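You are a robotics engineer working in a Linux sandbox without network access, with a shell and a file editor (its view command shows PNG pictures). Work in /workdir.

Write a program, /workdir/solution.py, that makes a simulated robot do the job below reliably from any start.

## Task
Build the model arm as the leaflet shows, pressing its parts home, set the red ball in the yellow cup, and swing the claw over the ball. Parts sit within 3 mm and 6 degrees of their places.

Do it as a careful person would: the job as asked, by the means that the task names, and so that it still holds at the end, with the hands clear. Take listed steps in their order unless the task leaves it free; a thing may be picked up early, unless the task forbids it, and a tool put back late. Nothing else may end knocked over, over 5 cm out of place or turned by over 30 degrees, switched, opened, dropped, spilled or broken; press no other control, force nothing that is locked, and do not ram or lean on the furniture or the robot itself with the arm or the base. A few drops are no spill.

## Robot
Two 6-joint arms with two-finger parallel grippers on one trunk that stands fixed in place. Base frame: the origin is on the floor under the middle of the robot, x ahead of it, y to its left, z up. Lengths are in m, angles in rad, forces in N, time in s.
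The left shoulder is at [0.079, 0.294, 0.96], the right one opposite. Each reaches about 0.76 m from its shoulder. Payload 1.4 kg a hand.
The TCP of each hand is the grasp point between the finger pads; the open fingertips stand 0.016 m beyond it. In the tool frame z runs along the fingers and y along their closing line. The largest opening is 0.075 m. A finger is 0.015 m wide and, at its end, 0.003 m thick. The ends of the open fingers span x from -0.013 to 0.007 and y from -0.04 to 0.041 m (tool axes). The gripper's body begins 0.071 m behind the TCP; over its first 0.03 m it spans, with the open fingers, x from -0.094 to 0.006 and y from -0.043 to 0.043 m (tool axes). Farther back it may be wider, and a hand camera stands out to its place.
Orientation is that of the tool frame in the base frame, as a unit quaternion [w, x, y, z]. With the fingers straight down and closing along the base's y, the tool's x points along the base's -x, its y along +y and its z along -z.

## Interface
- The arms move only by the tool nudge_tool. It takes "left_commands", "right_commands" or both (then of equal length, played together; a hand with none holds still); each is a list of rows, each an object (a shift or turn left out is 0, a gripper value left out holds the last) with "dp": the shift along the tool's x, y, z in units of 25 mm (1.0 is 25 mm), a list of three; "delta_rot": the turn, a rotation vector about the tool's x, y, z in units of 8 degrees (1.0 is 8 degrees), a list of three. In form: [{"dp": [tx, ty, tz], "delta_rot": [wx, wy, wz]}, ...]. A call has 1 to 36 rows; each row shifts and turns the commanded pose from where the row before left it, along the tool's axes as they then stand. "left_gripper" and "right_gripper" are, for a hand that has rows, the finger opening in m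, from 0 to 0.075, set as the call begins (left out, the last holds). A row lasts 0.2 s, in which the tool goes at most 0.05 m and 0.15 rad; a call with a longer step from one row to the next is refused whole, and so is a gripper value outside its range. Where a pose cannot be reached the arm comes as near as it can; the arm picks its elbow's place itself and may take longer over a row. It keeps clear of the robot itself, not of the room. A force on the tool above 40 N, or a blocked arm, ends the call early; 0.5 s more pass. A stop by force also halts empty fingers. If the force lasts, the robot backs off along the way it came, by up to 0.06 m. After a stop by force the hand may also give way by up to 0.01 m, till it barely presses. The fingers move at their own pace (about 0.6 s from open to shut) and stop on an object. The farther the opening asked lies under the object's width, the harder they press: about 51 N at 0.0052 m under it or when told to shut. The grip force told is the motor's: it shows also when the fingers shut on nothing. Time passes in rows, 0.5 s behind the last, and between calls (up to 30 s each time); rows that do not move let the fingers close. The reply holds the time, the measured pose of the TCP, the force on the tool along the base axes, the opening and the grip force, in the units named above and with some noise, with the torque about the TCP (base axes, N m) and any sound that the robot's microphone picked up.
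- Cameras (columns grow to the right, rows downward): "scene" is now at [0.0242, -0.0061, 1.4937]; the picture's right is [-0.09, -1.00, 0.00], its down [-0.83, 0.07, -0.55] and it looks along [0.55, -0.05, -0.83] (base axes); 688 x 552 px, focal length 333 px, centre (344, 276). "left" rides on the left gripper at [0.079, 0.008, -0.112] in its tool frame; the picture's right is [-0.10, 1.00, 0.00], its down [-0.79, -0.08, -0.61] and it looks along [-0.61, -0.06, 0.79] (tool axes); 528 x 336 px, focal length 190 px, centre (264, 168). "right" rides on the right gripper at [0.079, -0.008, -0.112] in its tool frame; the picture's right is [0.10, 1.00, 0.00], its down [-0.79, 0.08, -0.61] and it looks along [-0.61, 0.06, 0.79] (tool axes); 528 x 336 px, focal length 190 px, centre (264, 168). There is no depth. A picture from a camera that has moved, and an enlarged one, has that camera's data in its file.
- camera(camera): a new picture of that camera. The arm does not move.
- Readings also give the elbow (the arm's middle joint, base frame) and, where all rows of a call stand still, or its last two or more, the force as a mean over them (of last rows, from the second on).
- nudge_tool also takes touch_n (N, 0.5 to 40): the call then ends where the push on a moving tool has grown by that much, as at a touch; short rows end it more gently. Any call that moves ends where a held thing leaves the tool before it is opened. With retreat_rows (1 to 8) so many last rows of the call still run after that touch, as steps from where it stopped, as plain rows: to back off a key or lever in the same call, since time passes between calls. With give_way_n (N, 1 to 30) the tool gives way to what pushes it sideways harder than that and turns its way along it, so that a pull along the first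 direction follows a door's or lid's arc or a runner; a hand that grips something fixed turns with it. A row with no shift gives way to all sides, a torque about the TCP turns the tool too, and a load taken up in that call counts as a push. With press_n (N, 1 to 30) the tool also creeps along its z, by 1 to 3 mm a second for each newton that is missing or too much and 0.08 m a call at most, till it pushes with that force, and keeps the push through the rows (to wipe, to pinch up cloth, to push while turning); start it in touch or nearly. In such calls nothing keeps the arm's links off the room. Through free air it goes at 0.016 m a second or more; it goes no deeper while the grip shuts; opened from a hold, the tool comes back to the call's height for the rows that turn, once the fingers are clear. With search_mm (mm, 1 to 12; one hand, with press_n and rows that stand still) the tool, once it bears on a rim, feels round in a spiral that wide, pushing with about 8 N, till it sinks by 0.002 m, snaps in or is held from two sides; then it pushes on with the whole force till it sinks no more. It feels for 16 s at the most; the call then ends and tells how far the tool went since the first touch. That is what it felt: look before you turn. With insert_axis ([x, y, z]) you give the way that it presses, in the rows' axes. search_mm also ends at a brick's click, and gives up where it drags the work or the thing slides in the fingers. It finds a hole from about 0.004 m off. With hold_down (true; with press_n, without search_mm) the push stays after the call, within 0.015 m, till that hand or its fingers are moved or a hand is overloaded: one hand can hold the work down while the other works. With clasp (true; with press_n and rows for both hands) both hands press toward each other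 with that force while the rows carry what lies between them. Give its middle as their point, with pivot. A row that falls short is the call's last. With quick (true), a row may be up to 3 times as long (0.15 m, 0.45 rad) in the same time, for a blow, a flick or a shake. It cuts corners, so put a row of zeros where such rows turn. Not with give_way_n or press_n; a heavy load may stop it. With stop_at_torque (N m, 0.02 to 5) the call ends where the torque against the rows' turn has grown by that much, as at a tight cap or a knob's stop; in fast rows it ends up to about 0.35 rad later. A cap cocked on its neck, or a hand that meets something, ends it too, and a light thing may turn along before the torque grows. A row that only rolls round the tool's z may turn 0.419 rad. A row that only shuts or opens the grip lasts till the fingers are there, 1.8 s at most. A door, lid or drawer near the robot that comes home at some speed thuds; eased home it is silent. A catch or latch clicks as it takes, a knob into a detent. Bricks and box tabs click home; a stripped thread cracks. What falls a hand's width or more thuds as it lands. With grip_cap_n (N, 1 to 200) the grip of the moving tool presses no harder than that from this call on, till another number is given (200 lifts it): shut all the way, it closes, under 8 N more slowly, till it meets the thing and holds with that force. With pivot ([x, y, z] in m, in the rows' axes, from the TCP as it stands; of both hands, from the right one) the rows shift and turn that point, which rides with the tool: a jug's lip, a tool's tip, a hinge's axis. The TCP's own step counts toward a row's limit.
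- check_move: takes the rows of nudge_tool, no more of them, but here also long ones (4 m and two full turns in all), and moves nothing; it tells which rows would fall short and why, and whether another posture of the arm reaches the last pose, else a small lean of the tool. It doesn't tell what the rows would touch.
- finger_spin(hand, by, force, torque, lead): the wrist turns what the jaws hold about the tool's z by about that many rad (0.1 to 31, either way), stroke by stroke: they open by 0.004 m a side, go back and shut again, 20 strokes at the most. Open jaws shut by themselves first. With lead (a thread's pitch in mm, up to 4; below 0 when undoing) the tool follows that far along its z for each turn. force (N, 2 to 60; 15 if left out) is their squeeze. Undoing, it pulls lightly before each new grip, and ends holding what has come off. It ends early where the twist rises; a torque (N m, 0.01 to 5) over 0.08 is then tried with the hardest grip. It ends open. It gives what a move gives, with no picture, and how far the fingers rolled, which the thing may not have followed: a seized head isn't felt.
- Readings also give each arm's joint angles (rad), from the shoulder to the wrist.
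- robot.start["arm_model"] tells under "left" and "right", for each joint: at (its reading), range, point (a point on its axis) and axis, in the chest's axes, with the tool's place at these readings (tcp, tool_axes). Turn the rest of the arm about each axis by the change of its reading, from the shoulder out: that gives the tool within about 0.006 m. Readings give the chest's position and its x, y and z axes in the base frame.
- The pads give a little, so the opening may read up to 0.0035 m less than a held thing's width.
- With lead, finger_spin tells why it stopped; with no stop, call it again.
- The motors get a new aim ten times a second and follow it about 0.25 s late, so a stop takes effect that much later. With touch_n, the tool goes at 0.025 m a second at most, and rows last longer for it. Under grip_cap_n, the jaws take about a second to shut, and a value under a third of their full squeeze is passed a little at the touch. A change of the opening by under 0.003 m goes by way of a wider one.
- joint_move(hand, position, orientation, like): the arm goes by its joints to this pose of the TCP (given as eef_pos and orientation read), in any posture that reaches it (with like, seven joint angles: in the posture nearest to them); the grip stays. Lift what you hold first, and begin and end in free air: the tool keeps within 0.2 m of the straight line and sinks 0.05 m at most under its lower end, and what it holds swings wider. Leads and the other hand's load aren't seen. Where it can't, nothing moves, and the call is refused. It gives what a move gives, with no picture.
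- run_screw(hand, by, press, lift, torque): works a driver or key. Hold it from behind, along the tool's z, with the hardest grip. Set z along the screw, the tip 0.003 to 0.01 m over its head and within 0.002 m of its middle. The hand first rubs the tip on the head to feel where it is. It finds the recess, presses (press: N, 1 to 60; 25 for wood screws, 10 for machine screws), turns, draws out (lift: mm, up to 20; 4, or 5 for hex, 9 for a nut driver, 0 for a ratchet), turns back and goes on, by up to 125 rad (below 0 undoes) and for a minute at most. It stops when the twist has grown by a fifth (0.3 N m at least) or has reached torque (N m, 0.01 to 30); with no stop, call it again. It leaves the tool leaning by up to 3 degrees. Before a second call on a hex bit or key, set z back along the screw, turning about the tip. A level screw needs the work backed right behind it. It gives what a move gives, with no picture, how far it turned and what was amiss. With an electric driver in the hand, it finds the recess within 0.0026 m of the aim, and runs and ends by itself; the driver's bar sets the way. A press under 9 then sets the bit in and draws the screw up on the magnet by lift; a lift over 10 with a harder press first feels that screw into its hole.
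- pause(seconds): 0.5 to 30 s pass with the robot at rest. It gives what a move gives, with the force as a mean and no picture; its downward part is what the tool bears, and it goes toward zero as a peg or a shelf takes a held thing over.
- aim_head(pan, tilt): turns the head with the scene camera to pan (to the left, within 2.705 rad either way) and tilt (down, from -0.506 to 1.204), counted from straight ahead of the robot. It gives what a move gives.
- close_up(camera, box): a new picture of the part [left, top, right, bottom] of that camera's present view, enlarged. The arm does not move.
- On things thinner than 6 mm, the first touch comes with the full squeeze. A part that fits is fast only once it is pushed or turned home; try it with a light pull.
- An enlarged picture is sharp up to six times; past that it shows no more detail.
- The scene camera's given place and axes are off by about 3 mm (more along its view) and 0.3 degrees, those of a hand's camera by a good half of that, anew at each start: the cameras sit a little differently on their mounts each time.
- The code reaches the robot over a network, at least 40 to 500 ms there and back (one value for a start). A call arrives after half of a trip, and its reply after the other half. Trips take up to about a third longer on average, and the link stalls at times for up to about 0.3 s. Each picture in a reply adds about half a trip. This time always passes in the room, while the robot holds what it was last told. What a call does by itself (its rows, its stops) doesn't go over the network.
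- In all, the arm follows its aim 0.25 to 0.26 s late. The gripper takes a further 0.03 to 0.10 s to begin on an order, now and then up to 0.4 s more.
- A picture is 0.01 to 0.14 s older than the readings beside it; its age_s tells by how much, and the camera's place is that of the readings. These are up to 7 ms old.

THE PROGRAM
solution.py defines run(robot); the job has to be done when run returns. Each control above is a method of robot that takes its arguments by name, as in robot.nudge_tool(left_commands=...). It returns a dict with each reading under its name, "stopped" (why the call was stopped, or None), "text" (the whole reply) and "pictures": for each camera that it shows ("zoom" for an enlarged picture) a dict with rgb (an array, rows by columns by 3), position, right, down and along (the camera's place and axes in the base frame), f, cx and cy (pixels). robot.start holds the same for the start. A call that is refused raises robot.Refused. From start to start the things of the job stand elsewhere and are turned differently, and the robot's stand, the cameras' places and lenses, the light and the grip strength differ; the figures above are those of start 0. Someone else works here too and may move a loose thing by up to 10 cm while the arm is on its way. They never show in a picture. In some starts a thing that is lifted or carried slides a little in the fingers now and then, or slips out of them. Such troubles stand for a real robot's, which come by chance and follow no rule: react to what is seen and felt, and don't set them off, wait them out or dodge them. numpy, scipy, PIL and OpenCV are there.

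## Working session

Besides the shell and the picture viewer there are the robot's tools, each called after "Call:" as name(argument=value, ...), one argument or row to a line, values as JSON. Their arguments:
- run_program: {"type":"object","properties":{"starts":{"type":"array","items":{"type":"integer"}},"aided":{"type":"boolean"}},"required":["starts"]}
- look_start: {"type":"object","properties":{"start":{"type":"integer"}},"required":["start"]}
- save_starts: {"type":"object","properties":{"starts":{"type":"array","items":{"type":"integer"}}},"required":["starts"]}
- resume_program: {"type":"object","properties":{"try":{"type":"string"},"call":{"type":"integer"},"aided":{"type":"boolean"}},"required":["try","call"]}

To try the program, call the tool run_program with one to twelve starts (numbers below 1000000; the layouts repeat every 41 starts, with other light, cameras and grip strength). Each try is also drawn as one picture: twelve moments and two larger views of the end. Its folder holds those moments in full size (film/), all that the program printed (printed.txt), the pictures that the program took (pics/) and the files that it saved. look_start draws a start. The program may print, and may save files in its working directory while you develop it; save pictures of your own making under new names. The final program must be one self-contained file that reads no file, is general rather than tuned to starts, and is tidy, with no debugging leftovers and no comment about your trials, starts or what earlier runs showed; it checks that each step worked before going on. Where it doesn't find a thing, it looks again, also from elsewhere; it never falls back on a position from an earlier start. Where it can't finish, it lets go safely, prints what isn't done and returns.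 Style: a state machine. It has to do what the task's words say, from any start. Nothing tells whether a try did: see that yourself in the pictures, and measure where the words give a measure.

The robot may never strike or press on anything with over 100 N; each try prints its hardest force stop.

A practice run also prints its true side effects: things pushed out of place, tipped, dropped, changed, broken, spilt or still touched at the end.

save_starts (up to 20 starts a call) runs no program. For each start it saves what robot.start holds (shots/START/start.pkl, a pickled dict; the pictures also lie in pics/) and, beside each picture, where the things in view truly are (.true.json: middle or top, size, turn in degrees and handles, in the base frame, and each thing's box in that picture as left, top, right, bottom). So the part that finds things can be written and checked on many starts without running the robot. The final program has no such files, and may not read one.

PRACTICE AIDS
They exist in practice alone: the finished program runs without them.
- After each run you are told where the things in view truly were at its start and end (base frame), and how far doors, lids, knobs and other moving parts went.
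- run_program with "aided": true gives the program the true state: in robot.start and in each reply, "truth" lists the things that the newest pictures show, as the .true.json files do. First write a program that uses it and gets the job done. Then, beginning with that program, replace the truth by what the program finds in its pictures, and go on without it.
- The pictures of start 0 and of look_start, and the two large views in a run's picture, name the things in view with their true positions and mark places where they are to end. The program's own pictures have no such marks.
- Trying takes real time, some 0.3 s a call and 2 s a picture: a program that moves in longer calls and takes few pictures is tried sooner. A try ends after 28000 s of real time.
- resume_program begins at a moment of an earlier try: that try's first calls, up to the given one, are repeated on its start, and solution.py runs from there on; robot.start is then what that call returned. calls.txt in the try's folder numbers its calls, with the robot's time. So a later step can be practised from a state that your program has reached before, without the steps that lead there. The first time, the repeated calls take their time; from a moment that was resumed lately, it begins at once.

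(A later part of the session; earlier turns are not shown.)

Call:
run_program(
  starts=[112,117,121,43,45,47,50,51,54,58,41,44],
)

```text
start 112: the program ran to its end; ended at 1399 s after 625 calls; force stops 0; side effects: none; picture: runs/030_start112/film.png
truly, at the start (base frame, m): arm base middle [0.447, -0.215, 0.753], turned 88.0 degrees; counterweight middle [0.316, 0.096, 0.745], turned -177.0 degrees; claw jaw middle [0.372, 0.017, 0.755], turned 85.0 degrees; counterweight middle [0.615, -0.203, 0.745], turned -1.0 degrees; claw jaw middle [0.472, -0.002, 0.759], turned 67.0 degrees; red ball middle [0.441, -0.416, 0.766], turned -92.0 degrees; arm controller middle [0.475, 0.33, 0.761], turned -90.0 degrees; blue-hub motor middle [0.506, 0.242, 0.761], turned -90.0 degrees; ball cup middle [0.445, 0.155, 0.755], turned -90.0 degrees; orange-hub motor middle [0.44, 0.242, 0.766], turned -90.0 degrees; slanted strut middle [0.496, 0.089, 0.787], turned -82.0 degrees; boom middle [0.376, 0.252, 0.767], turned -90.0 degrees; green-hub motor middle [0.33, -0.072, 0.756], turned -86.0 degrees; arm parts board middle [0.44, 0.18, 0.774], turned -90.0 degrees; turntable middle [0.446, -0.26, 0.766], turned to 0.0 degrees (shut 0.0, open 100.0); arm leaflet middle [0.645, 0.068, 0.873], turned -90.0 degrees
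truly, at the end (base frame, m): arm base middle [0.447, -0.215, 0.753], turned 88.0 degrees; counterweight middle [0.444, -0.285, 0.908], turned -27.0 degrees; claw jaw middle [0.476, -0.101, 0.873], turned -92.0 degrees; counterweight middle [0.444, -0.285, 0.897], turned -49.0 degrees; claw jaw middle [0.424, -0.099, 0.873], turned 88.0 degrees; red ball middle [0.45, -0.1, 0.797], turned -65.0 degrees; arm controller middle [0.443, -0.334, 0.772], turned 89.0 degrees; blue-hub motor middle [0.498, -0.189, 0.772], turned 89.0 degrees; ball cup middle [0.45, -0.1, 0.766], turned -125.0 degrees; orange-hub motor middle [0.446, -0.26, 0.789], turned 89.0 degrees; slanted strut middle [0.446, -0.252, 0.843], turned 90.0 degrees; boom middle [0.447, -0.194, 0.897], turned 88.0 degrees; green-hub motor middle [0.446, -0.215, 0.907], turned 89.0 degrees; main keyboard first alt key middle [0.35, -0.565, 0.757], slid to -0.0 (shut 0.0, open 0.004); main keyboard first system key middle [0.343, -0.542, 0.757], slid to -0.0 (shut 0.0, open 0.004); main keyboard first control key middle [0.337, -0.519, 0.757], slid to -0.0 (shut 0.0, open 0.004)
truly, parts that move: turntable turns from 0 (shut) to 100 (open) degrees: 0 at the start, 0 to 53.8 on the way, 53.8 at the end; main keyboard grave key slides from 0 (shut) to 4 (open) mm: -0 at the start, -0 to -0 on the way, -0 at the end; main keyboard escape key slides from 0 (shut) to 4 (open) mm: -0 at the start, -0 to -0 on the way, -0 at the end; main keyboard first system key slides from 0 (shut) to 4 (open) mm: -0 at the start, -0 to -0 on the way, -0 at the end; main keyboard first alt key slides from 0 (shut) to 4 (open) mm: -0 at the start, -0 to -0 on the way, -0 at the end; main keyboard first control key slides from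 0 (shut) to 4 (open) mm: -0 at the start, -0 to -0 on the way, -0 at the end; spare mouse second button slides from 0 (shut) to 1 (open) mm: -0 at the start, -0 to -0 on the way, -0 at the end; spare mouse wheel turns from 0 (shut) to 360 (open) degrees: -0 at the start, -0 to -0 on the way, -0 at the end
The cup is in place.
The blue motor is in place.
The controller is in place.
The orange motor is in place.
The strut is in place.
The boom is in place.
The lower counterweight is in place.
The upper counterweight is in place.
The green motor is in place.
Trouble: the jaw does not show as it was seen.
The left jaw is in place.
The right jaw is in place.
Trouble: there is no free way for the right arm.
The ball is in place.
The model is built, and the claw stands 0.3 degrees off the cup.
calls 625, time 1395, cpu 433

start 117: the program ran to its end; ended at 1091 s after 640 calls; force stops 0; side effects: none; picture: runs/030_start117/film.png
truly, at the start (base frame, m): arm base middle [0.465, -0.309, 0.753], turned 178.0 degrees; counterweight middle [0.44, 0.039, 0.75], turned -90.0 degrees; claw jaw middle [0.555, 0.263, 0.754], turned 171.0 degrees; counterweight middle [0.332, -0.138, 0.745], turned 17.0 degrees; claw jaw middle [0.45, -0.022, 0.779], turned 90.0 degrees; red ball middle [0.417, -0.453, 0.766], turned -100.0 degrees; arm controller middle [0.475, 0.28, 0.761], turned -90.0 degrees; blue-hub motor middle [0.506, 0.192, 0.761], turned -90.0 degrees; ball cup middle [0.4, -0.17, 0.75], turned -139.0 degrees; orange-hub motor middle [0.316, 0.053, 0.761], turned 91.0 degrees; slanted strut middle [0.508, 0.097, 0.787], turned -90.0 degrees; boom middle [0.376, 0.202, 0.767], turned -90.0 degrees; green-hub motor middle [0.451, 0.119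, 0.761], turned 120.0 degrees; arm parts board middle [0.44, 0.13, 0.774], turned -90.0 degrees; turntable middle [0.51, -0.311, 0.766], turned to 0.0 degrees (shut 0.0, open 100.0); arm leaflet middle [0.645, 0.018, 0.873], turned -90.0 degrees
truly, at the end (base frame, m): arm base middle [0.465, -0.309, 0.753], turned 178.0 degrees; counterweight middle [0.534, -0.312, 0.908], turned 114.0 degrees; claw jaw middle [0.349, -0.33, 0.873], turned 178.0 degrees; counterweight middle [0.534, -0.312, 0.897], turned -63.0 degrees; claw jaw middle [0.351, -0.279, 0.873], turned -2.0 degrees; red ball middle [0.35, -0.304, 0.797], turned -24.0 degrees; arm controller middle [0.584, -0.314, 0.772], turned 178.0 degrees; blue-hub motor middle [0.439, -0.258, 0.772], turned 178.0 degrees; ball cup middle [0.35, -0.304, 0.766], turned -160.0 degrees; orange-hub motor middle [0.51, -0.311, 0.789], turned 179.0 degrees; slanted strut middle [0.501, -0.311, 0.843], turned 178.0 degrees; boom middle [0.444, -0.308, 0.897], turned 178.0 degrees; green-hub motor middle [0.465, -0.309, 0.907], turned 178.0 degrees; main keyboard first control key middle [0.337, -0.569, 0.757], slid to -0.0 (shut 0.0, open 0.004); main keyboard first system key middle [0.343, -0.592, 0.757], slid to -0.0 (shut 0.0, open 0.004); main keyboard first alt key middle [0.35, -0.615, 0.757], slid to -0.0 (shut 0.0, open 0.004)
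truly, parts that move: turntable turns from 0 (shut) to 100 (open) degrees: 0 at the start, 0 to 53.1 on the way, 53.1 at the end; main keyboard first control key slides from 0 (shut) to 4 (open) mm: -0 at the start, -0 to -0 on the way, -0 at the end; main keyboard first shift key slides from 0 (shut) to 4 (open) mm: -0 at the start, -0 to -0 on the way, -0 at the end; main keyboard caps lock key slides from 0 (shut) to 4 (open) mm: -0 at the start, -0 to -0 on the way, -0 at the end; main keyboard first system key slides from 0 (shut) to 4 (open) mm: -0 at the start, -0 to -0 on the way, -0 at the end; main keyboard first alt key slides from 0 (shut) to 4 (open) mm: -0 at the start, -0 to -0 on the way, -0 at the end; main keyboard grave key slides from 0 (shut) to 4 (open) mm: -0 at the start, -0 to -0 on the way, -0 at the end; main keyboard escape key slides from 0 (shut) to 4 (open) mm: -0 at the start, -0 to -0 on the way, -0 at the end
The cup is in place.
The blue motor is in place.
The controller is in place.
The orange motor is in place.
The strut is in place.
The boom is in place.
The lower counterweight is in place.
The upper counterweight is in place.
The green motor is in place.
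The left jaw is in place.
The right jaw is in place.
Trouble: there is no free way for the right arm.
The ball is in place.
The model is built, and the claw stands 0.2 degrees off the cup.
calls 640, time 1089, cpu 217

start 121: the program ran to its end; ended at 936 s after 579 calls; force stops 0; side effects: none; picture: runs/030_start121/film.png
truly, at the start (base frame, m): arm base middle [0.546, -0.155, 0.753], turned -89.0 degrees; counterweight middle [0.418, 0.153, 0.745], turned 100.0 degrees; claw jaw middle [0.602, 0.078, 0.779], turned -90.0 degrees; counterweight middle [0.422, 0.015, 0.745], turned 27.0 degrees; claw jaw middle [0.484, 0.04, 0.755], turned 90.0 degrees; red ball middle [0.593, -0.362, 0.766], turned -79.0 degrees; arm controller middle [0.575, 0.38, 0.761], turned -90.0 degrees; blue-hub motor middle [0.606, 0.292, 0.761], turned -90.0 degrees; ball cup middle [0.537, 0.15, 0.755], turned -174.0 degrees; orange-hub motor middle [0.54, 0.292, 0.766], turned -90.0 degrees; slanted strut middle [0.607, 0.203, 0.787], turned 57.0 degrees; boom middle [0.476, 0.302, 0.767], turned -90.0 degrees; green-hub motor middle [0.472, 0.137, 0.761], turned -90.0 degrees; turntable middle [0.545, -0.11, 0.766], turned to 0.0 degrees (shut 0.0, open 100.0); arm parts board middle [0.54, 0.23, 0.774], turned -90.0 degrees
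truly, at the end (base frame, m): arm base middle [0.545, -0.155, 0.753], turned -89.0 degrees; counterweight middle [0.544, -0.085, 0.908], turned 48.0 degrees; claw jaw middle [0.573, -0.27, 0.873], turned -89.0 degrees; counterweight middle [0.544, -0.085, 0.897], turned -43.0 degrees; claw jaw middle [0.521, -0.271, 0.873], turned 91.0 degrees; red ball middle [0.547, -0.27, 0.797], turned -66.0 degrees; arm controller middle [0.543, -0.036, 0.772], turned -89.0 degrees; blue-hub motor middle [0.496, -0.184, 0.772], turned -89.0 degrees; ball cup middle [0.547, -0.27, 0.766], turned 177.0 degrees; orange-hub motor middle [0.544, -0.11, 0.789], turned -88.0 degrees; slanted strut middle [0.545, -0.119, 0.843], turned -89.0 degrees; boom middle [0.546, -0.176, 0.897], turned -89.0 degrees; green-hub motor middle [0.545, -0.155, 0.907], turned -89.0 degrees; main keyboard first alt key middle [0.45, -0.515, 0.757], slid to -0.0 (shut 0.0, open 0.004); main keyboard first system key middle [0.443, -0.492, 0.757], slid to -0.0 (shut 0.0, open 0.004); main keyboard space key middle [0.469, -0.581, 0.757], slid to -0.0 (shut 0.0, open 0.004)
truly, parts that move: turntable turns from 0 (shut) to 100 (open) degrees: 0 at the start, 0 to 57.7 on the way, 54.1 at the end; main keyboard first alt key slides from 0 (shut) to 4 (open) mm: -0 at the start, -0 to -0 on the way, -0 at the end; main keyboard first system key slides from 0 (shut) to 4 (open) mm: -0 at the start, -0 to -0 on the way, -0 at the end; main keyboard space key slides from 0 (shut) to 4 (open) mm: -0 at the start, -0 to -0 on the way, -0 at the end; main keyboard escape key slides from 0 (shut) to 4 (open) mm: -0 at the start, -0 to -0 on the way, -0 at the end; main keyboard grave key slides from 0 (shut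) to 4 (open) mm: -0 at the start, -0 to -0 on the way, -0 at the end; main keyboard first control key slides from 0 (shut) to 4 (open) mm: -0 at the start, -0 to -0 on the way, -0 at the end; spare mouse second button slides from 0 (shut) to 1 (open) mm: -0 at the start, -0 to -0 on the way, -0 at the end
The cup is in place.
The blue motor is in place.
The controller is in place.
The orange motor is in place.
The strut is in place.
The boom is in place.
The lower counterweight is in place.
The upper counterweight is in place.
The green motor is in place.
The left jaw is in place.
The right jaw is in place.
The ball is in place.
The model is built, and the claw stands 0.1 degrees off the cup.
calls 579, time 934, cpu 179

start 43: the program ran to its end; ended at 1257 s after 660 calls; force stops 0; side effects: none; picture: runs/030_start43/film.png
truly, at the start (base frame, m): arm base middle [0.512, -0.297, 0.753], turned -92.0 degrees; counterweight middle [0.594, -0.024, 0.75], turned 47.0 degrees; claw jaw middle [0.602, -0.072, 0.779], turned -90.0 degrees; counterweight middle [0.419, -0.052, 0.745], turned 21.0 degrees; claw jaw middle [0.654, -0.324, 0.751], turned -170.0 degrees; red ball middle [0.593, -0.517, 0.766], turned -97.0 degrees; arm controller middle [0.575, 0.23, 0.761], turned -90.0 degrees; blue-hub motor middle [0.724, 0.21, 0.763], turned 178.0 degrees; ball cup middle [0.545, 0.055, 0.755], turned -90.0 degrees; orange-hub motor middle [0.54, 0.142, 0.766], turned -90.0 degrees; slanted strut middle [0.608, 0.047, 0.787], turned -90.0 degrees; boom middle [0.476, 0.152, 0.767], turned -90.0 degrees; green-hub motor middle [0.514, -0.015, 0.761], turned -131.0 degrees; turntable middle [0.514, -0.252, 0.766], turned to 0.0 degrees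 (shut 0.0, open 100.0); arm parts board middle [0.54, 0.08, 0.774], turned -90.0 degrees
truly, at the end (base frame, m): arm base middle [0.512, -0.297, 0.753], turned -92.0 degrees; counterweight middle [0.515, -0.227, 0.908], turned -5.0 degrees; claw jaw middle [0.532, -0.413, 0.873], turned -93.0 degrees; counterweight middle [0.515, -0.227, 0.897], turned -54.0 degrees; claw jaw middle [0.481, -0.411, 0.873], turned 87.0 degrees; red ball middle [0.508, -0.412, 0.797], turned -83.0 degrees; arm controller middle [0.516, -0.178, 0.772], turned -92.0 degrees; blue-hub motor middle [0.461, -0.323, 0.772], turned -91.0 degrees; ball cup middle [0.508, -0.412, 0.766], turned -120.0 degrees; orange-hub motor middle [0.514, -0.252, 0.789], turned -92.0 degrees; slanted strut middle [0.513, -0.26, 0.843], turned -92.0 degrees; boom middle [0.511, -0.318, 0.897], turned -93.0 degrees; green-hub motor middle [0.512, -0.297, 0.907], turned -92.0 degrees; main keyboard first control key middle [0.437, -0.619, 0.757], slid to -0.0 (shut 0.0, open 0.004); main keyboard first system key middle [0.443, -0.642, 0.757], slid to -0.0 (shut 0.0, open 0.004); main keyboard first shift key middle [0.458, -0.623, 0.757], slid to -0.0 (shut 0.0, open 0.004)
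truly, parts that move: turntable turns from 0 (shut) to 100 (open) degrees: 0 at the start, 0 to 57.1 on the way, 54.4 at the end; main keyboard first control key slides from 0 (shut) to 4 (open) mm: -0 at the start, -0 to -0 on the way, -0 at the end; main keyboard first system key slides from 0 (shut) to 4 (open) mm: -0 at the start, -0 to -0 on the way, -0 at the end; main keyboard first shift key slides from 0 (shut) to 4 (open) mm: -0 at the start, -0 to -0 on the way, -0 at the end; main keyboard escape key slides from 0 (shut) to 4 (open) mm: -0 at the start, -0 to -0 on the way, -0 at the end; main keyboard grave key slides from 0 (shut) to 4 (open) mm: -0 at the start, -0 to -0 on the way, -0 at the end; main keyboard first alt key slides from 0 (shut) to 4 (open) mm: -0 at the start, -0 to -0 on the way, -0 at the end; spare mouse second button slides from 0 (shut) to 1 (open) mm: -0 at the start, -0 to -0 on the way, -0 at the end
The cup is in place.
Trouble: the left camera does not show things where they were seen.
The blue motor is in place.
The controller is in place.
Trouble: the orange does not show as it was seen.
The orange motor is in place.
The strut is in place.
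The boom is in place.
The lower counterweight is in place.
The upper counterweight is in place.
The green motor is in place.
The left jaw is in place.
The right jaw is in place.
The ball is in place.
The model is built, and the claw stands 0.6 degrees off the cup.
calls 660, time 1254, cpu 339

start 45: the program ran to its end; ended at 1191 s after 674 calls; force stops 0; side effects: none; picture: runs/030_start45/film.png
truly, at the start (base frame, m): arm base middle [0.509, -0.244, 0.753], turned 89.0 degrees; counterweight middle [0.403, 0.084, 0.745], turned 144.0 degrees; claw jaw middle [0.602, -0.022, 0.779], turned -90.0 degrees; counterweight middle [0.474, -0.037, 0.75], turned -90.0 degrees; claw jaw middle [0.55, -0.022, 0.779], turned 90.0 degrees; red ball middle [0.563, -0.464, 0.766], turned -112.0 degrees; arm controller middle [0.575, 0.28, 0.761], turned -90.0 degrees; blue-hub motor middle [0.602, 0.213, 0.761], turned 26.0 degrees; ball cup middle [0.545, 0.105, 0.755], turned -90.0 degrees; orange-hub motor middle [0.54, 0.192, 0.766], turned -90.0 degrees; slanted strut middle [0.607, 0.087, 0.787], turned 105.0 degrees; boom middle [0.476, 0.202, 0.767], turned -90.0 degrees; green-hub motor middle [0.472, 0.037, 0.761], turned -90.0 degrees; turntable middle [0.509, -0.289, 0.766], turned to 0.0 degrees (shut 0.0, open 100.0); arm parts board middle [0.54, 0.13, 0.774], turned -90.0 degrees
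truly, at the end (base frame, m): arm base middle [0.509, -0.244, 0.753], turned 89.0 degrees; counterweight middle [0.508, -0.314, 0.897], turned 51.0 degrees; claw jaw middle [0.537, -0.129, 0.873], turned -91.0 degrees; counterweight middle [0.508, -0.313, 0.908], turned 4.0 degrees; claw jaw middle [0.486, -0.128, 0.873], turned 89.0 degrees; red ball middle [0.511, -0.129, 0.797], turned -106.0 degrees; arm controller middle [0.508, -0.363, 0.772], turned 90.0 degrees; blue-hub motor middle [0.56, -0.217, 0.772], turned 89.0 degrees; ball cup middle [0.511, -0.129, 0.766], turned -119.0 degrees; orange-hub motor middle [0.509, -0.289, 0.789], turned 90.0 degrees; slanted strut middle [0.509, -0.28, 0.843], turned 89.0 degrees; boom middle [0.51, -0.223, 0.897], turned 89.0 degrees; green-hub motor middle [0.509, -0.244, 0.907], turned 89.0 degrees; main keyboard first control key middle [0.437, -0.569, 0.757], slid to -0.0 (shut 0.0, open 0.004); main keyboard first system key middle [0.443, -0.592, 0.757], slid to -0.0 (shut 0.0, open 0.004); main keyboard first alt key middle [0.45, -0.615, 0.757], slid to -0.0 (shut 0.0, open 0.004)
truly, parts that move: turntable turns from 0 (shut) to 100 (open) degrees: 0 at the start, 0 to 56.3 on the way, 55.3 at the end; main keyboard first control key slides from 0 (shut) to 4 (open) mm: -0 at the start, -0 to -0 on the way, -0 at the end; main keyboard first system key slides from 0 (shut) to 4 (open) mm: -0 at the start, -0 to -0 on the way, -0 at the end; main keyboard first alt key slides from 0 (shut) to 4 (open) mm: -0 at the start, -0 to -0 on the way, -0 at the end; spare mouse second button slides from 0 (shut) to 1 (open) mm: -0 at the start, -0 to -0 on the way, -0 at the end; main keyboard escape key slides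 from 0 (shut) to 4 (open) mm: -0 at the start, -0 to -0 on the way, -0 at the end; main keyboard grave key slides from 0 (shut) to 4 (open) mm: -0 at the start, -0 to -0 on the way, -0 at the end; main keyboard tab key slides from 0 (shut) to 4 (open) mm: -0 at the start, -0 to -0 on the way, -0 at the end
The cup is in place.
The blue motor is in place.
The controller is in place.
The orange motor is in place.
The strut is in place.
The boom is in place.
The lower counterweight is in place.
Trouble: the right arm was stopped: stopped in row 9 (right hand): the held thing left the tool; the commanded pose is now the measured one.
Trouble: the weight has left the right hand.
The upper counterweight is in place.
The green motor is in place.
The left jaw is in place.
Trouble: the right hand stays 10 mm short of the jaw.
The right jaw is in place.
The ball is in place.
The model is built, and the claw stands 0.1 degrees off the cup.
calls 674, time 1188, cpu 193

start 47: the program ran to its end; ended at 1741 s after 762 calls; force stops 0; side effects: none; picture: runs/030_start47/film.png
truly, at the start (base frame, m): arm base middle [0.448, -0.3, 0.753], turned -92.0 degrees; counterweight middle [0.58, 0.215, 0.745], turned 24.0 degrees; claw jaw middle [0.556, -0.326, 0.751], turned -121.0 degrees; counterweight middle [0.43, -0.047, 0.75], turned 21.0 degrees; claw jaw middle [0.518, -0.086, 0.757], turned -167.0 degrees; red ball middle [0.423, -0.512, 0.766], turned -104.0 degrees; arm controller middle [0.459, 0.22, 0.761], turned -88.0 degrees; blue-hub motor middle [0.489, 0.078, 0.761], turned 92.0 degrees; ball cup middle [0.436, 0.044, 0.755], turned -88.0 degrees; orange-hub motor middle [0.427, 0.13, 0.766], turned -88.0 degrees; slanted strut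 middle [0.498, -0.01, 0.787], turned 116.0 degrees; boom middle [0.363, 0.138, 0.767], turned -88.0 degrees; green-hub motor middle [0.365, -0.027, 0.761], turned -88.0 degrees; turntable middle [0.45, -0.255, 0.766], turned to 0.0 degrees (shut 0.0, open 100.0); arm parts board middle [0.43, 0.068, 0.774], turned -88.0 degrees; arm leaflet middle [0.645, -0.032, 0.873], turned -90.0 degrees
truly, at the end (base frame, m): arm base middle [0.448, -0.3, 0.753], turned -92.0 degrees; counterweight middle [0.43, -0.24, 0.908], turned 1.0 degrees; claw jaw middle [0.591, -0.333, 0.873], turned -38.0 degrees; counterweight middle [0.43, -0.24, 0.897], turned -56.0 degrees; claw jaw middle [0.518, -0.086, 0.757], turned -167.0 degrees; red ball middle [0.423, -0.512, 0.766], turned -104.0 degrees; arm controller middle [0.452, -0.181, 0.772], turned -91.0 degrees; blue-hub motor middle [0.397, -0.327, 0.772], turned -92.0 degrees; ball cup middle [0.445, -0.415, 0.766], turned -86.0 degrees; orange-hub motor middle [0.45, -0.255, 0.789], turned -38.0 degrees; slanted strut middle [0.456, -0.26, 0.843], turned -38.0 degrees; boom middle [0.502, -0.296, 0.897], turned -38.0 degrees; green-hub motor middle [0.485, -0.283, 0.907], turned -38.0 degrees; main keyboard first control key middle [0.337, -0.619, 0.757], slid to -0.0 (shut 0.0, open 0.004); main keyboard first system key middle [0.343, -0.642, 0.757], slid to -0.0 (shut 0.0, open 0.004); main keyboard first shift key middle [0.358, -0.623, 0.757], slid to -0.0 (shut 0.0, open 0.004)
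truly, parts that move: turntable turns from 0 (shut) to 100 (open) degrees: 0 at the start, 0 to 35.7 on the way, 0.9 at the end; main keyboard first control key slides from 0 (shut) to 4 (open) mm: -0 at the start, -0 to -0 on the way, -0 at the end; main keyboard first system key slides from 0 (shut) to 4 (open) mm: -0 at the start, -0 to -0 on the way, -0 at the end; main keyboard first shift key slides from 0 (shut) to 4 (open) mm: -0 at the start, -0 to -0 on the way, -0 at the end; main keyboard escape key slides from 0 (shut) to 4 (open) mm: -0 at the start, -0 to -0 on the way, -0 at the end; main keyboard grave key slides from 0 (shut) to 4 (open) mm: -0 at the start, -0 to -0 on the way, -0 at the end; spare mouse second button slides from 0 (shut) to 1 (open) mm: -0 at the start, -0 to -0 on the way, -0 at the end; spare mouse wheel turns from 0 (shut) to 360 (open) degrees: -0 at the start, -0 to -0 on the way, -0 at the end
The cup is in place.
The blue motor is in place.
The controller is in place.
The orange motor is in place.
The strut is in place.
The boom is in place.
The lower counterweight is in place.
The upper counterweight is in place.
The green motor is in place.
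Trouble: the jaw lies 20 mm from where it was seen.
The left jaw is in place.
Trouble: the right jaw is not to be found.
Trouble: the jaw lies 25 mm from where it was seen.
Trouble: the jaw does not show as it was seen.
Trouble: the jaw lies 30 mm from where it was seen.
Trouble: the right fingers shut to 0 mm on the jaw.
Trouble: the jaw does not show as it was seen.
Trouble: the right fingers shut to 0 mm on the jaw.
Trouble: the jaw does not show as it was seen.
Trouble: the jaw does not show as it was seen.
Not done: right jaw, ball, swinging the claw.
calls 762, time 1740, cpu 972

start 50: the program ran to its end; ended at 1132 s after 552 calls; force stops 0; side effects: none; picture: runs/030_start50/film.png
truly, at the start (base frame, m): arm base middle [0.493, -0.16, 0.753], turned -89.0 degrees; counterweight middle [0.369, 0.082, 0.745], turned -106.0 degrees; claw jaw middle [0.654, -0.189, 0.751], turned 162.0 degrees; counterweight middle [0.37, 0.207, 0.745], turned -169.0 degrees; claw jaw middle [0.485, 0.078, 0.756], turned 26.0 degrees; red ball middle [0.459, -0.361, 0.766], turned -108.0 degrees; arm controller middle [0.539, 0.374, 0.761], turned 66.0 degrees; blue-hub motor middle [0.556, 0.292, 0.761], turned -90.0 degrees; ball cup middle [0.501, 0.183, 0.755], turned 10.0 degrees; orange-hub motor middle [0.49, 0.292, 0.766], turned -90.0 degrees; slanted strut middle [0.561, 0.124, 0.787], turned -112.0 degrees; boom middle [0.426, 0.302, 0.767], turned -90.0 degrees; green-hub motor middle [0.422, 0.137, 0.761], turned -90.0 degrees; turntable middle [0.493, -0.115, 0.766], turned to 0.0 degrees (shut 0.0, open 100.0); arm parts board middle [0.49, 0.23, 0.774], turned -90.0 degrees; main keyboard grave key middle [0.459, -0.446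, 0.757], slid to -0.0 (shut 0.0, open 0.004)
truly, at the end (base frame, m): arm base middle [0.493, -0.16, 0.753], turned -89.0 degrees; counterweight middle [0.492, -0.09, 0.897], turned -138.0 degrees; claw jaw middle [0.467, -0.275, 0.873], turned 90.0 degrees; counterweight middle [0.492, -0.09, 0.908], turned 140.0 degrees; claw jaw middle [0.519, -0.275, 0.873], turned -90.0 degrees; red ball middle [0.495, -0.275, 0.797], turned -118.0 degrees; arm controller middle [0.492, -0.041, 0.772], turned -90.0 degrees; blue-hub motor middle [0.444, -0.188, 0.772], turned -90.0 degrees; ball cup middle [0.495, -0.275, 0.766], turned -19.0 degrees; orange-hub motor middle [0.493, -0.115, 0.789], turned -90.0 degrees; slanted strut middle [0.493, -0.123, 0.843], turned -90.0 degrees; boom middle [0.493, -0.181, 0.897], turned -90.0 degrees; green-hub motor middle [0.493, -0.16, 0.907], turned -89.0 degrees; main keyboard first alt key middle [0.4, -0.515, 0.757], slid to -0.0 (shut 0.0, open 0.004); main keyboard first system key middle [0.393, -0.492, 0.757], slid to -0.0 (shut 0.0, open 0.004); main keyboard space key middle [0.419, -0.581, 0.757], slid to -0.0 (shut 0.0, open 0.004)
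truly, parts that move: turntable turns from 0 (shut) to 100 (open) degrees: 0 at the start, 0 to 57.4 on the way, 56.5 at the end; main keyboard grave key slides from 0 (shut) to 4 (open) mm: -0 at the start, -0 to -0 on the way, -0 at the end; main keyboard first alt key slides from 0 (shut) to 4 (open) mm: -0 at the start, -0 to -0 on the way, -0 at the end; main keyboard space key slides from 0 (shut) to 4 (open) mm: -0 at the start, -0 to -0 on the way, -0 at the end; main keyboard first system key slides from 0 (shut) to 4 (open) mm: -0 at the start, -0 to -0 on the way, -0 at the end; main keyboard escape key slides from 0 (shut) to 4 (open) mm: -0 at the start, -0 to -0 on the way, -0 at the end; spare mouse second button slides from 0 (shut) to 1 (open) mm: -0 at the start, -0 to -0 on the way, -0 at the end; spare mouse wheel turns from 0 (shut) to 360 (open) degrees: -0 at the start, -0 to -0 on the way, -0 at the end
The cup is in place.
The blue motor is in place.
The controller is in place.
The orange motor is in place.
The strut is in place.
The boom is in place.
The lower counterweight is in place.
The upper counterweight is in place.
The green motor is in place.
The left jaw is in place.
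The right jaw is in place.
The ball is in place.
The model is built, and the claw stands 0.7 degrees off the cup.
calls 552, time 1125, cpu 196

start 51: the program ran to its end; ended at 1187 s after 678 calls; force stops 0; side effects: none; picture: runs/030_start51/film.png
truly, at the start (base frame, m): arm base middle [0.534, -0.361, 0.753], turned -86.0 degrees; counterweight middle [0.425, -0.049, 0.745], turned -158.0 degrees; claw jaw middle [0.499, -0.178, 0.754], turned 90.0 degrees; counterweight middle [0.699, -0.403, 0.745], turned 23.0 degrees; claw jaw middle [0.605, -0.02, 0.756], turned -110.0 degrees; red ball middle [0.567, -0.567, 0.766], turned -89.0 degrees; arm controller middle [0.549, 0.177, 0.761], turned -176.0 degrees; blue-hub motor middle [0.606, 0.092, 0.761], turned -90.0 degrees; ball cup middle [0.537, 0.002, 0.755], turned -118.0 degrees; orange-hub motor middle [0.548, 0.083, 0.766], turned -107.0 degrees; slanted strut middle [0.663, 0.174, 0.782], turned 71.0 degrees; boom middle [0.476, 0.102, 0.767], turned -90.0 degrees; green-hub motor middle [0.472, -0.063, 0.761], turned -90.0 degrees; turntable middle [0.531, -0.316, 0.766], turned to 0.0 degrees (shut 0.0, open 100.0); arm parts board middle [0.54, 0.03, 0.774], turned -90.0 degrees; main keyboard first control key middle [0.437, -0.669, 0.757], slid to -0.0 (shut 0.0, open 0.004)
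truly, at the end (base frame, m): arm base middle [0.534, -0.361, 0.753], turned -86.0 degrees; counterweight middle [0.529, -0.291, 0.897], turned 157.0 degrees; claw jaw middle [0.518, -0.478, 0.873], turned 94.0 degrees; counterweight middle [0.529, -0.291, 0.908], turned -20.0 degrees; claw jaw middle [0.569, -0.473, 0.873], turned -86.0 degrees; red ball middle [0.542, -0.475, 0.797], turned -77.0 degrees; arm controller middle [0.526, -0.242, 0.772], turned -87.0 degrees; blue-hub motor middle [0.486, -0.392, 0.772], turned -87.0 degrees; ball cup middle [0.542, -0.475, 0.766], turned -164.0 degrees; orange-hub motor middle [0.531, -0.316, 0.789], turned -86.0 degrees; slanted strut middle [0.532, -0.324, 0.843], turned -86.0 degrees; boom middle [0.536, -0.382, 0.897], turned -86.0 degrees; green-hub motor middle [0.535, -0.361, 0.907], turned -85.0 degrees; main keyboard first control key middle [0.437, -0.669, 0.757], slid to -0.0 (shut 0.0, open 0.004); main keyboard first system key middle [0.443, -0.692, 0.757], slid to -0.0 (shut 0.0, open 0.004); main keyboard first shift key middle [0.458, -0.673, 0.757], slid to -0.0 (shut 0.0, open 0.004)
truly, parts that move: turntable turns from 0 (shut) to 100 (open) degrees: 0 at the start, 0 to 54 on the way, 54 at the end; main keyboard first control key slides from 0 (shut) to 4 (open) mm: -0 at the start, -0 to -0 on the way, -0 at the end; main keyboard first system key slides from 0 (shut) to 4 (open) mm: -0 at the start, -0 to -0 on the way, -0 at the end; main keyboard first shift key slides from 0 (shut) to 4 (open) mm: -0 at the start, -0 to -0 on the way, -0 at the end; main keyboard escape key slides from 0 (shut) to 4 (open) mm: -0 at the start, -0 to -0 on the way, -0 at the end; main keyboard grave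 key slides from 0 (shut) to 4 (open) mm: -0 at the start, -0 to -0 on the way, -0 at the end; spare mouse second button slides from 0 (shut) to 1 (open) mm: -0 at the start, -0 to -0 on the way, -0 at the end; spare mouse wheel turns from 0 (shut) to 360 (open) degrees: -0 at the start, -0 to -0 on the way, -0 at the end
The cup is in place.
The blue motor is in place.
The controller is in place.
The orange motor is in place.
The strut is in place.
The boom is in place.
The lower counterweight is in place.
The upper counterweight is in place.
The green motor is in place.
The left jaw is in place.
The right jaw is in place.
The ball is in place.
The model is built, and the claw stands 0.4 degrees off the cup.
calls 678, time 1186, cpu 251

start 54: the program ran to its end; ended at 832 s after 505 calls; force stops 0; side effects: none; picture: runs/030_start54/film.png
truly, at the start (base frame, m): arm base middle [0.461, -0.144, 0.753], turned -88.0 degrees; counterweight middle [0.53, 0.124, 0.75], turned -103.0 degrees; claw jaw middle [0.552, 0.078, 0.779], turned -90.0 degrees; counterweight middle [0.424, 0.063, 0.75], turned -90.0 degrees; claw jaw middle [0.5, 0.078, 0.779], turned 90.0 degrees; red ball middle [0.542, -0.348, 0.766], turned -91.0 degrees; arm controller middle [0.525, 0.38, 0.761], turned -90.0 degrees; blue-hub motor middle [0.556, 0.292, 0.761], turned -90.0 degrees; ball cup middle [0.498, 0.182, 0.755], turned 39.0 degrees; orange-hub motor middle [0.49, 0.292, 0.766], turned -90.0 degrees; slanted strut middle [0.558, 0.197, 0.787], turned -90.0 degrees; boom middle [0.426, 0.302, 0.767], turned -90.0 degrees; green-hub motor middle [0.422, 0.137, 0.761], turned -90.0 degrees; arm parts board middle [0.49, 0.23, 0.774], turned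 -90.0 degrees; turntable middle [0.459, -0.099, 0.766], turned to 0.0 degrees (shut 0.0, open 100.0); link lead second plug middle [0.66, 0.364, 0.744], turned 163.0 degrees
truly, at the end (base frame, m): arm base middle [0.46, -0.144, 0.753], turned -88.0 degrees; counterweight middle [0.459, -0.075, 0.908], turned -132.0 degrees; claw jaw middle [0.489, -0.259, 0.873], turned -88.0 degrees; counterweight middle [0.458, -0.074, 0.897], turned -178.0 degrees; claw jaw middle [0.438, -0.26, 0.873], turned 92.0 degrees; red ball middle [0.464, -0.259, 0.797], turned -77.0 degrees; arm controller middle [0.457, -0.026, 0.772], turned -88.0 degrees; blue-hub motor middle [0.411, -0.174, 0.772], turned -89.0 degrees; ball cup middle [0.464, -0.259, 0.766], turned 10.0 degrees; orange-hub motor middle [0.459, -0.099, 0.789], turned -89.0 degrees; slanted strut middle [0.459, -0.108, 0.843], turned -88.0 degrees; boom middle [0.461, -0.166, 0.897], turned -88.0 degrees; green-hub motor middle [0.46, -0.145, 0.907], turned -89.0 degrees; main keyboard first alt key middle [0.4, -0.515, 0.757], slid to -0.0 (shut 0.0, open 0.004); main keyboard space key middle [0.419, -0.581, 0.757], slid to -0.0 (shut 0.0, open 0.004); main keyboard first system key middle [0.393, -0.492, 0.757], slid to -0.0 (shut 0.0, open 0.004)
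truly, parts that move: turntable turns from 0 (shut) to 100 (open) degrees: 0 at the start, 0 to 56.2 on the way, 56.2 at the end; main keyboard first alt key slides from 0 (shut) to 4 (open) mm: -0 at the start, -0 to -0 on the way, -0 at the end; main keyboard space key slides from 0 (shut) to 4 (open) mm: -0 at the start, -0 to -0 on the way, -0 at the end; main keyboard first system key slides from 0 (shut) to 4 (open) mm: -0 at the start, -0 to -0 on the way, -0 at the end; main keyboard escape key slides from 0 (shut) to 4 (open) mm: -0 at the start, -0 to -0 on the way, -0 at the end; main keyboard grave key slides from 0 (shut) to 4 (open) mm: -0 at the start, -0 to -0 on the way, -0 at the end; spare mouse second button slides from 0 (shut) to 1 (open) mm: -0 at the start, -0 to -0 on the way, -0 at the end; main keyboard function one key slides from 0 (shut) to 4 (open) mm: -0 at the start, -0 to -0 on the way, -0 at the end
The cup is in place.
The blue motor is in place.
The controller is in place.
The orange motor is in place.
The strut is in place.
The boom is in place.
The lower counterweight is in place.
The upper counterweight is in place.
The green motor is in place.
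The left jaw is in place.
The right jaw is in place.
The ball is in place.
The model is built, and the claw stands 0.3 degrees off the cup.
calls 505, time 830, cpu 121

start 58: the program ran to its end; ended at 1036 s after 584 calls; force stops 0; side effects: none; picture: runs/030_start58/film.png
truly, at the start (base frame, m): arm base middle [0.479, -0.255, 0.753], turned -91.0 degrees; counterweight middle [0.478, 0.038, 0.75], turned -89.0 degrees; claw jaw middle [0.54, -0.022, 0.779], turned -89.0 degrees; counterweight middle [0.365, -0.215, 0.745], turned -98.0 degrees; claw jaw middle [0.488, -0.023, 0.779], turned 91.0 degrees; red ball middle [0.449, -0.457, 0.766], turned -103.0 degrees; arm controller middle [0.51, 0.28, 0.761], turned -89.0 degrees; blue-hub motor middle [0.542, 0.192, 0.761], turned -89.0 degrees; ball cup middle [0.482, 0.104, 0.755], turned -89.0 degrees; orange-hub motor middle [0.476, 0.191, 0.766], turned -89.0 degrees; slanted strut middle [0.545, 0.097, 0.787], turned -89.0 degrees; boom middle [0.412, 0.201, 0.767], turned -89.0 degrees; green-hub motor middle [0.434, 0.002, 0.761], turned 89.0 degrees; turntable middle [0.48, -0.21, 0.766], turned to 0.0 degrees (shut 0.0, open 100.0); main keyboard grave key middle [0.459, -0.546, 0.757], slid to -0.0 (shut 0.0, open 0.004); main keyboard escape key middle [0.485, -0.539, 0.757], slid to -0.0 (shut 0.0, open 0.004)
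truly, at the end (base frame, m): arm base middle [0.479, -0.255, 0.753], turned -91.0 degrees; counterweight middle [0.48, -0.185, 0.908], turned -123.0 degrees; claw jaw middle [0.501, -0.371, 0.873], turned -92.0 degrees; counterweight middle [0.481, -0.185, 0.897], turned -150.0 degrees; claw jaw middle [0.45, -0.369, 0.873], turned 88.0 degrees; red ball middle [0.477, -0.37, 0.797], turned -119.0 degrees; arm controller middle [0.481, -0.136, 0.772], turned -91.0 degrees; blue-hub motor middle [0.429, -0.282, 0.772], turned -91.0 degrees; ball cup middle [0.477, -0.37, 0.766], turned -121.0 degrees; orange-hub motor middle [0.48, -0.21, 0.789], turned -91.0 degrees; slanted strut middle [0.48, -0.218, 0.843], turned -92.0 degrees; boom middle [0.478, -0.276, 0.897], turned -92.0 degrees; green-hub motor middle [0.479, -0.255, 0.907], turned -92.0 degrees; main keyboard first control key middle [0.387, -0.569, 0.757], slid to -0.0 (shut 0.0, open 0.004); main keyboard first system key middle [0.393, -0.592, 0.757], slid to -0.0 (shut 0.0, open 0.004); main keyboard first alt key middle [0.4, -0.615, 0.757], slid to -0.0 (shut 0.0, open 0.004)
truly, parts that move: turntable turns from 0 (shut) to 100 (open) degrees: 0 at the start, 0 to 56.4 on the way, 55.4 at the end; main keyboard grave key slides from 0 (shut) to 4 (open) mm: -0 at the start, -0 to -0 on the way, -0 at the end; main keyboard escape key slides from 0 (shut) to 4 (open) mm: -0 at the start, -0 to -0 on the way, -0 at the end; main keyboard first control key slides from 0 (shut) to 4 (open) mm: -0 at the start, -0 to -0 on the way, -0 at the end; main keyboard first system key slides from 0 (shut) to 4 (open) mm: -0 at the start, -0 to -0 on the way, -0 at the end; main keyboard first alt key slides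 from 0 (shut) to 4 (open) mm: -0 at the start, -0 to -0 on the way, -0 at the end; spare mouse second button slides from 0 (shut) to 1 (open) mm: -0 at the start, -0 to -0 on the way, -0 at the end; spare mouse wheel turns from 0 (shut) to 360 (open) degrees: -0 at the start, -0 to -0 on the way, -0 at the end
The cup is in place.
The blue motor is in place.
Trouble: the controller lies 30 mm from where it was seen.
Trouble: the controller does not show as it was seen.
The controller is in place.
The orange motor is in place.
The strut is in place.
The boom is in place.
The lower counterweight is in place.
The upper counterweight is in place.
The green motor is in place.
The left jaw is in place.
The right jaw is in place.
The ball is in place.
The model is built, and the claw stands 0.3 degrees off the cup.
calls 584, time 1032, cpu 162

start 41: the program ran to its end; ended at 1038 s after 484 calls; force stops 0; side effects: none; picture: runs/030_start41/film.png
truly, at the start (base frame, m): arm base middle [0.517, -0.199, 0.753], turned -85.0 degrees; counterweight middle [0.419, 0.149, 0.745], turned 146.0 degrees; claw jaw middle [0.602, 0.028, 0.779], turned -90.0 degrees; counterweight middle [0.474, 0.013, 0.75], turned -90.0 degrees; claw jaw middle [0.427, 0.033, 0.757], turned 38.0 degrees; red ball middle [0.512, -0.41, 0.766], turned -107.0 degrees; arm controller middle [0.575, 0.33, 0.761], turned -90.0 degrees; blue-hub motor middle [0.606, 0.242, 0.761], turned -90.0 degrees; ball cup middle [0.545, 0.155, 0.755], turned -90.0 degrees; orange-hub motor middle [0.554, 0.239, 0.766], turned -90.0 degrees; slanted strut middle [0.608, 0.147, 0.787], turned -90.0 degrees; boom middle [0.476, 0.252, 0.767], turned -90.0 degrees; green-hub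 motor middle [0.472, 0.087, 0.761], turned -90.0 degrees; turntable middle [0.514, -0.154, 0.766], turned to 0.0 degrees (shut 0.0, open 100.0); arm parts board middle [0.54, 0.18, 0.774], turned -90.0 degrees
truly, at the end (base frame, m): arm base middle [0.517, -0.199, 0.753], turned -85.0 degrees; counterweight middle [0.512, -0.13, 0.897], turned 99.0 degrees; claw jaw middle [0.551, -0.312, 0.873], turned -86.0 degrees; counterweight middle [0.511, -0.13, 0.908], turned -134.0 degrees; claw jaw middle [0.5, -0.316, 0.873], turned 94.0 degrees; red ball middle [0.526, -0.314, 0.797], turned 65.0 degrees; arm controller middle [0.507, -0.081, 0.772], turned -85.0 degrees; blue-hub motor middle [0.469, -0.231, 0.772], turned -86.0 degrees; ball cup middle [0.526, -0.314, 0.766], turned -114.0 degrees; orange-hub motor middle [0.513, -0.154, 0.789], turned -86.0 degrees; slanted strut middle [0.514, -0.163, 0.843], turned -85.0 degrees; boom middle [0.518, -0.22, 0.897], turned -86.0 degrees; green-hub motor middle [0.517, -0.199, 0.907], turned -85.0 degrees; main keyboard first system key middle [0.443, -0.542, 0.757], slid to -0.0 (shut 0.0, open 0.004); main keyboard first control key middle [0.437, -0.519, 0.757], slid to -0.0 (shut 0.0, open 0.004); main keyboard first alt key middle [0.45, -0.565, 0.757], slid to -0.0 (shut 0.0, open 0.004)
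truly, parts that move: turntable turns from 0 (shut) to 100 (open) degrees: 0 at the start, 0 to 55.5 on the way, 55.5 at the end; main keyboard first shift key slides from 0 (shut) to 4 (open) mm: -0 at the start, -0 to -0 on the way, -0 at the end; main keyboard letter a key slides from 0 (shut) to 4 (open) mm: -0 at the start, -0 to -0 on the way, -0 at the end; main keyboard caps lock key slides from 0 (shut) to 4 (open) mm: -0 at the start, -0 to -0 on the way, -0 at the end; main keyboard first system key slides from 0 (shut) to 4 (open) mm: -0 at the start, -0 to -0 on the way, -0 at the end; main keyboard first alt key slides from 0 (shut) to 4 (open) mm: -0 at the start, -0 to -0 on the way, -0 at the end; main keyboard first control key slides from 0 (shut) to 4 (open) mm: -0 at the start, -0 to -0 on the way, -0 at the end; main keyboard escape key slides from 0 (shut) to 4 (open) mm: -0 at the start, -0 to -0 on the way, -0 at the end
The cup is in place.
The blue motor is in place.
Trouble: the controller does not show as it was seen.
The controller is in place.
The orange motor is in place.
The strut is in place.
The boom is in place.
The lower counterweight is in place.
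The upper counterweight is in place.
The green motor is in place.
The left jaw is in place.
The right jaw is in place.
The ball is in place.
The model is built, and the claw stands 0.4 degrees off the cup.
calls 484, time 1031, cpu 235

start 44: the program ran to its end; ended at 932 s after 482 calls; force stops 0; side effects: none; picture: runs/030_start44/film.png
truly, at the start (base frame, m): arm base middle [0.397, -0.301, 0.753], turned -88.0 degrees; counterweight middle [0.349, 0.01, 0.75], turned 15.0 degrees; claw jaw middle [0.452, -0.072, 0.779], turned -90.0 degrees; counterweight middle [0.258, 0.045, 0.745], turned 39.0 degrees; claw jaw middle [0.439, -0.021, 0.756], turned -174.0 degrees; red ball middle [0.404, -0.518, 0.766], turned -89.0 degrees; arm controller middle [0.425, 0.23, 0.761], turned -90.0 degrees; blue-hub motor middle [0.456, 0.142, 0.761], turned -90.0 degrees; ball cup middle [0.336, -0.077, 0.755], turned -17.0 degrees; orange-hub motor middle [0.407, 0.135, 0.766], turned -81.0 degrees; slanted strut middle [0.458, 0.047, 0.787], turned -90.0 degrees; boom middle [0.326, 0.152, 0.767], turned -90.0 degrees; green-hub motor middle [0.276, -0.287, 0.756], turned -99.0 degrees; turntable middle [0.395, -0.256, 0.766], turned to 0.0 degrees (shut 0.0, open 100.0); arm leaflet middle [0.595, -0.032, 0.873], turned -90.0 degrees; arm parts board middle [0.39, 0.08, 0.774], turned -90.0 degrees
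truly, at the end (base frame, m): arm base middle [0.396, -0.301, 0.753], turned -88.0 degrees; counterweight middle [0.393, -0.232, 0.897], turned -74.0 degrees; claw jaw middle [0.426, -0.415, 0.873], turned -88.0 degrees; counterweight middle [0.394, -0.232, 0.908], turned -110.0 degrees; claw jaw middle [0.375, -0.417, 0.873], turned 92.0 degrees; red ball middle [0.401, -0.416, 0.797], turned -77.0 degrees; arm controller middle [0.392, -0.182, 0.772], turned -88.0 degrees; blue-hub motor middle [0.348, -0.331, 0.772], turned -87.0 degrees; ball cup middle [0.401, -0.416, 0.766], turned -124.0 degrees; orange-hub motor middle [0.395, -0.256, 0.789], turned -87.0 degrees; slanted strut middle [0.395, -0.265, 0.843], turned -88.0 degrees; boom middle [0.397, -0.322, 0.897], turned -88.0 degrees; green-hub motor middle [0.396, -0.301, 0.907], turned -88.0 degrees; main keyboard first control key middle [0.287, -0.619, 0.757], slid to -0.0 (shut 0.0, open 0.004); main keyboard first system key middle [0.293, -0.642, 0.757], slid to -0.0 (shut 0.0, open 0.004); main keyboard first shift key middle [0.308, -0.623, 0.757], slid to -0.0 (shut 0.0, open 0.004)
truly, parts that move: turntable turns from 0 (shut) to 100 (open) degrees: 0 at the start, 0 to 55 on the way, 55 at the end; main keyboard first shift key slides from 0 (shut) to 4 (open) mm: -0 at the start, -0 to -0 on the way, -0 at the end; main keyboard caps lock key slides from 0 (shut) to 4 (open) mm: -0 at the start, -0 to -0 on the way, -0 at the end; main keyboard tab key slides from 0 (shut) to 4 (open) mm: -0 at the start, -0 to -0 on the way, -0 at the end; main keyboard first control key slides from 0 (shut) to 4 (open) mm: -0 at the start, -0 to -0 on the way, -0 at the end; main keyboard first system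 key slides from 0 (shut) to 4 (open) mm: -0 at the start, -0 to -0 on the way, -0 at the end; main keyboard escape key slides from 0 (shut) to 4 (open) mm: -0 at the start, -0 to -0 on the way, -0 at the end; main keyboard grave key slides from 0 (shut) to 4 (open) mm: -0 at the start, -0 to -0 on the way, -0 at the end
The cup is in place.
Trouble: the blue does not show as it was seen.
The blue motor is in place.
The controller is in place.
The orange motor is in place.
The strut is in place.
The boom is in place.
The lower counterweight is in place.
The upper counterweight is in place.
The green motor is in place.
The left jaw is in place.
The right jaw is in place.
The ball is in place.
The model is built, and the claw stands 0.4 degrees off the cup.
calls 482, time 928, cpu 187
```

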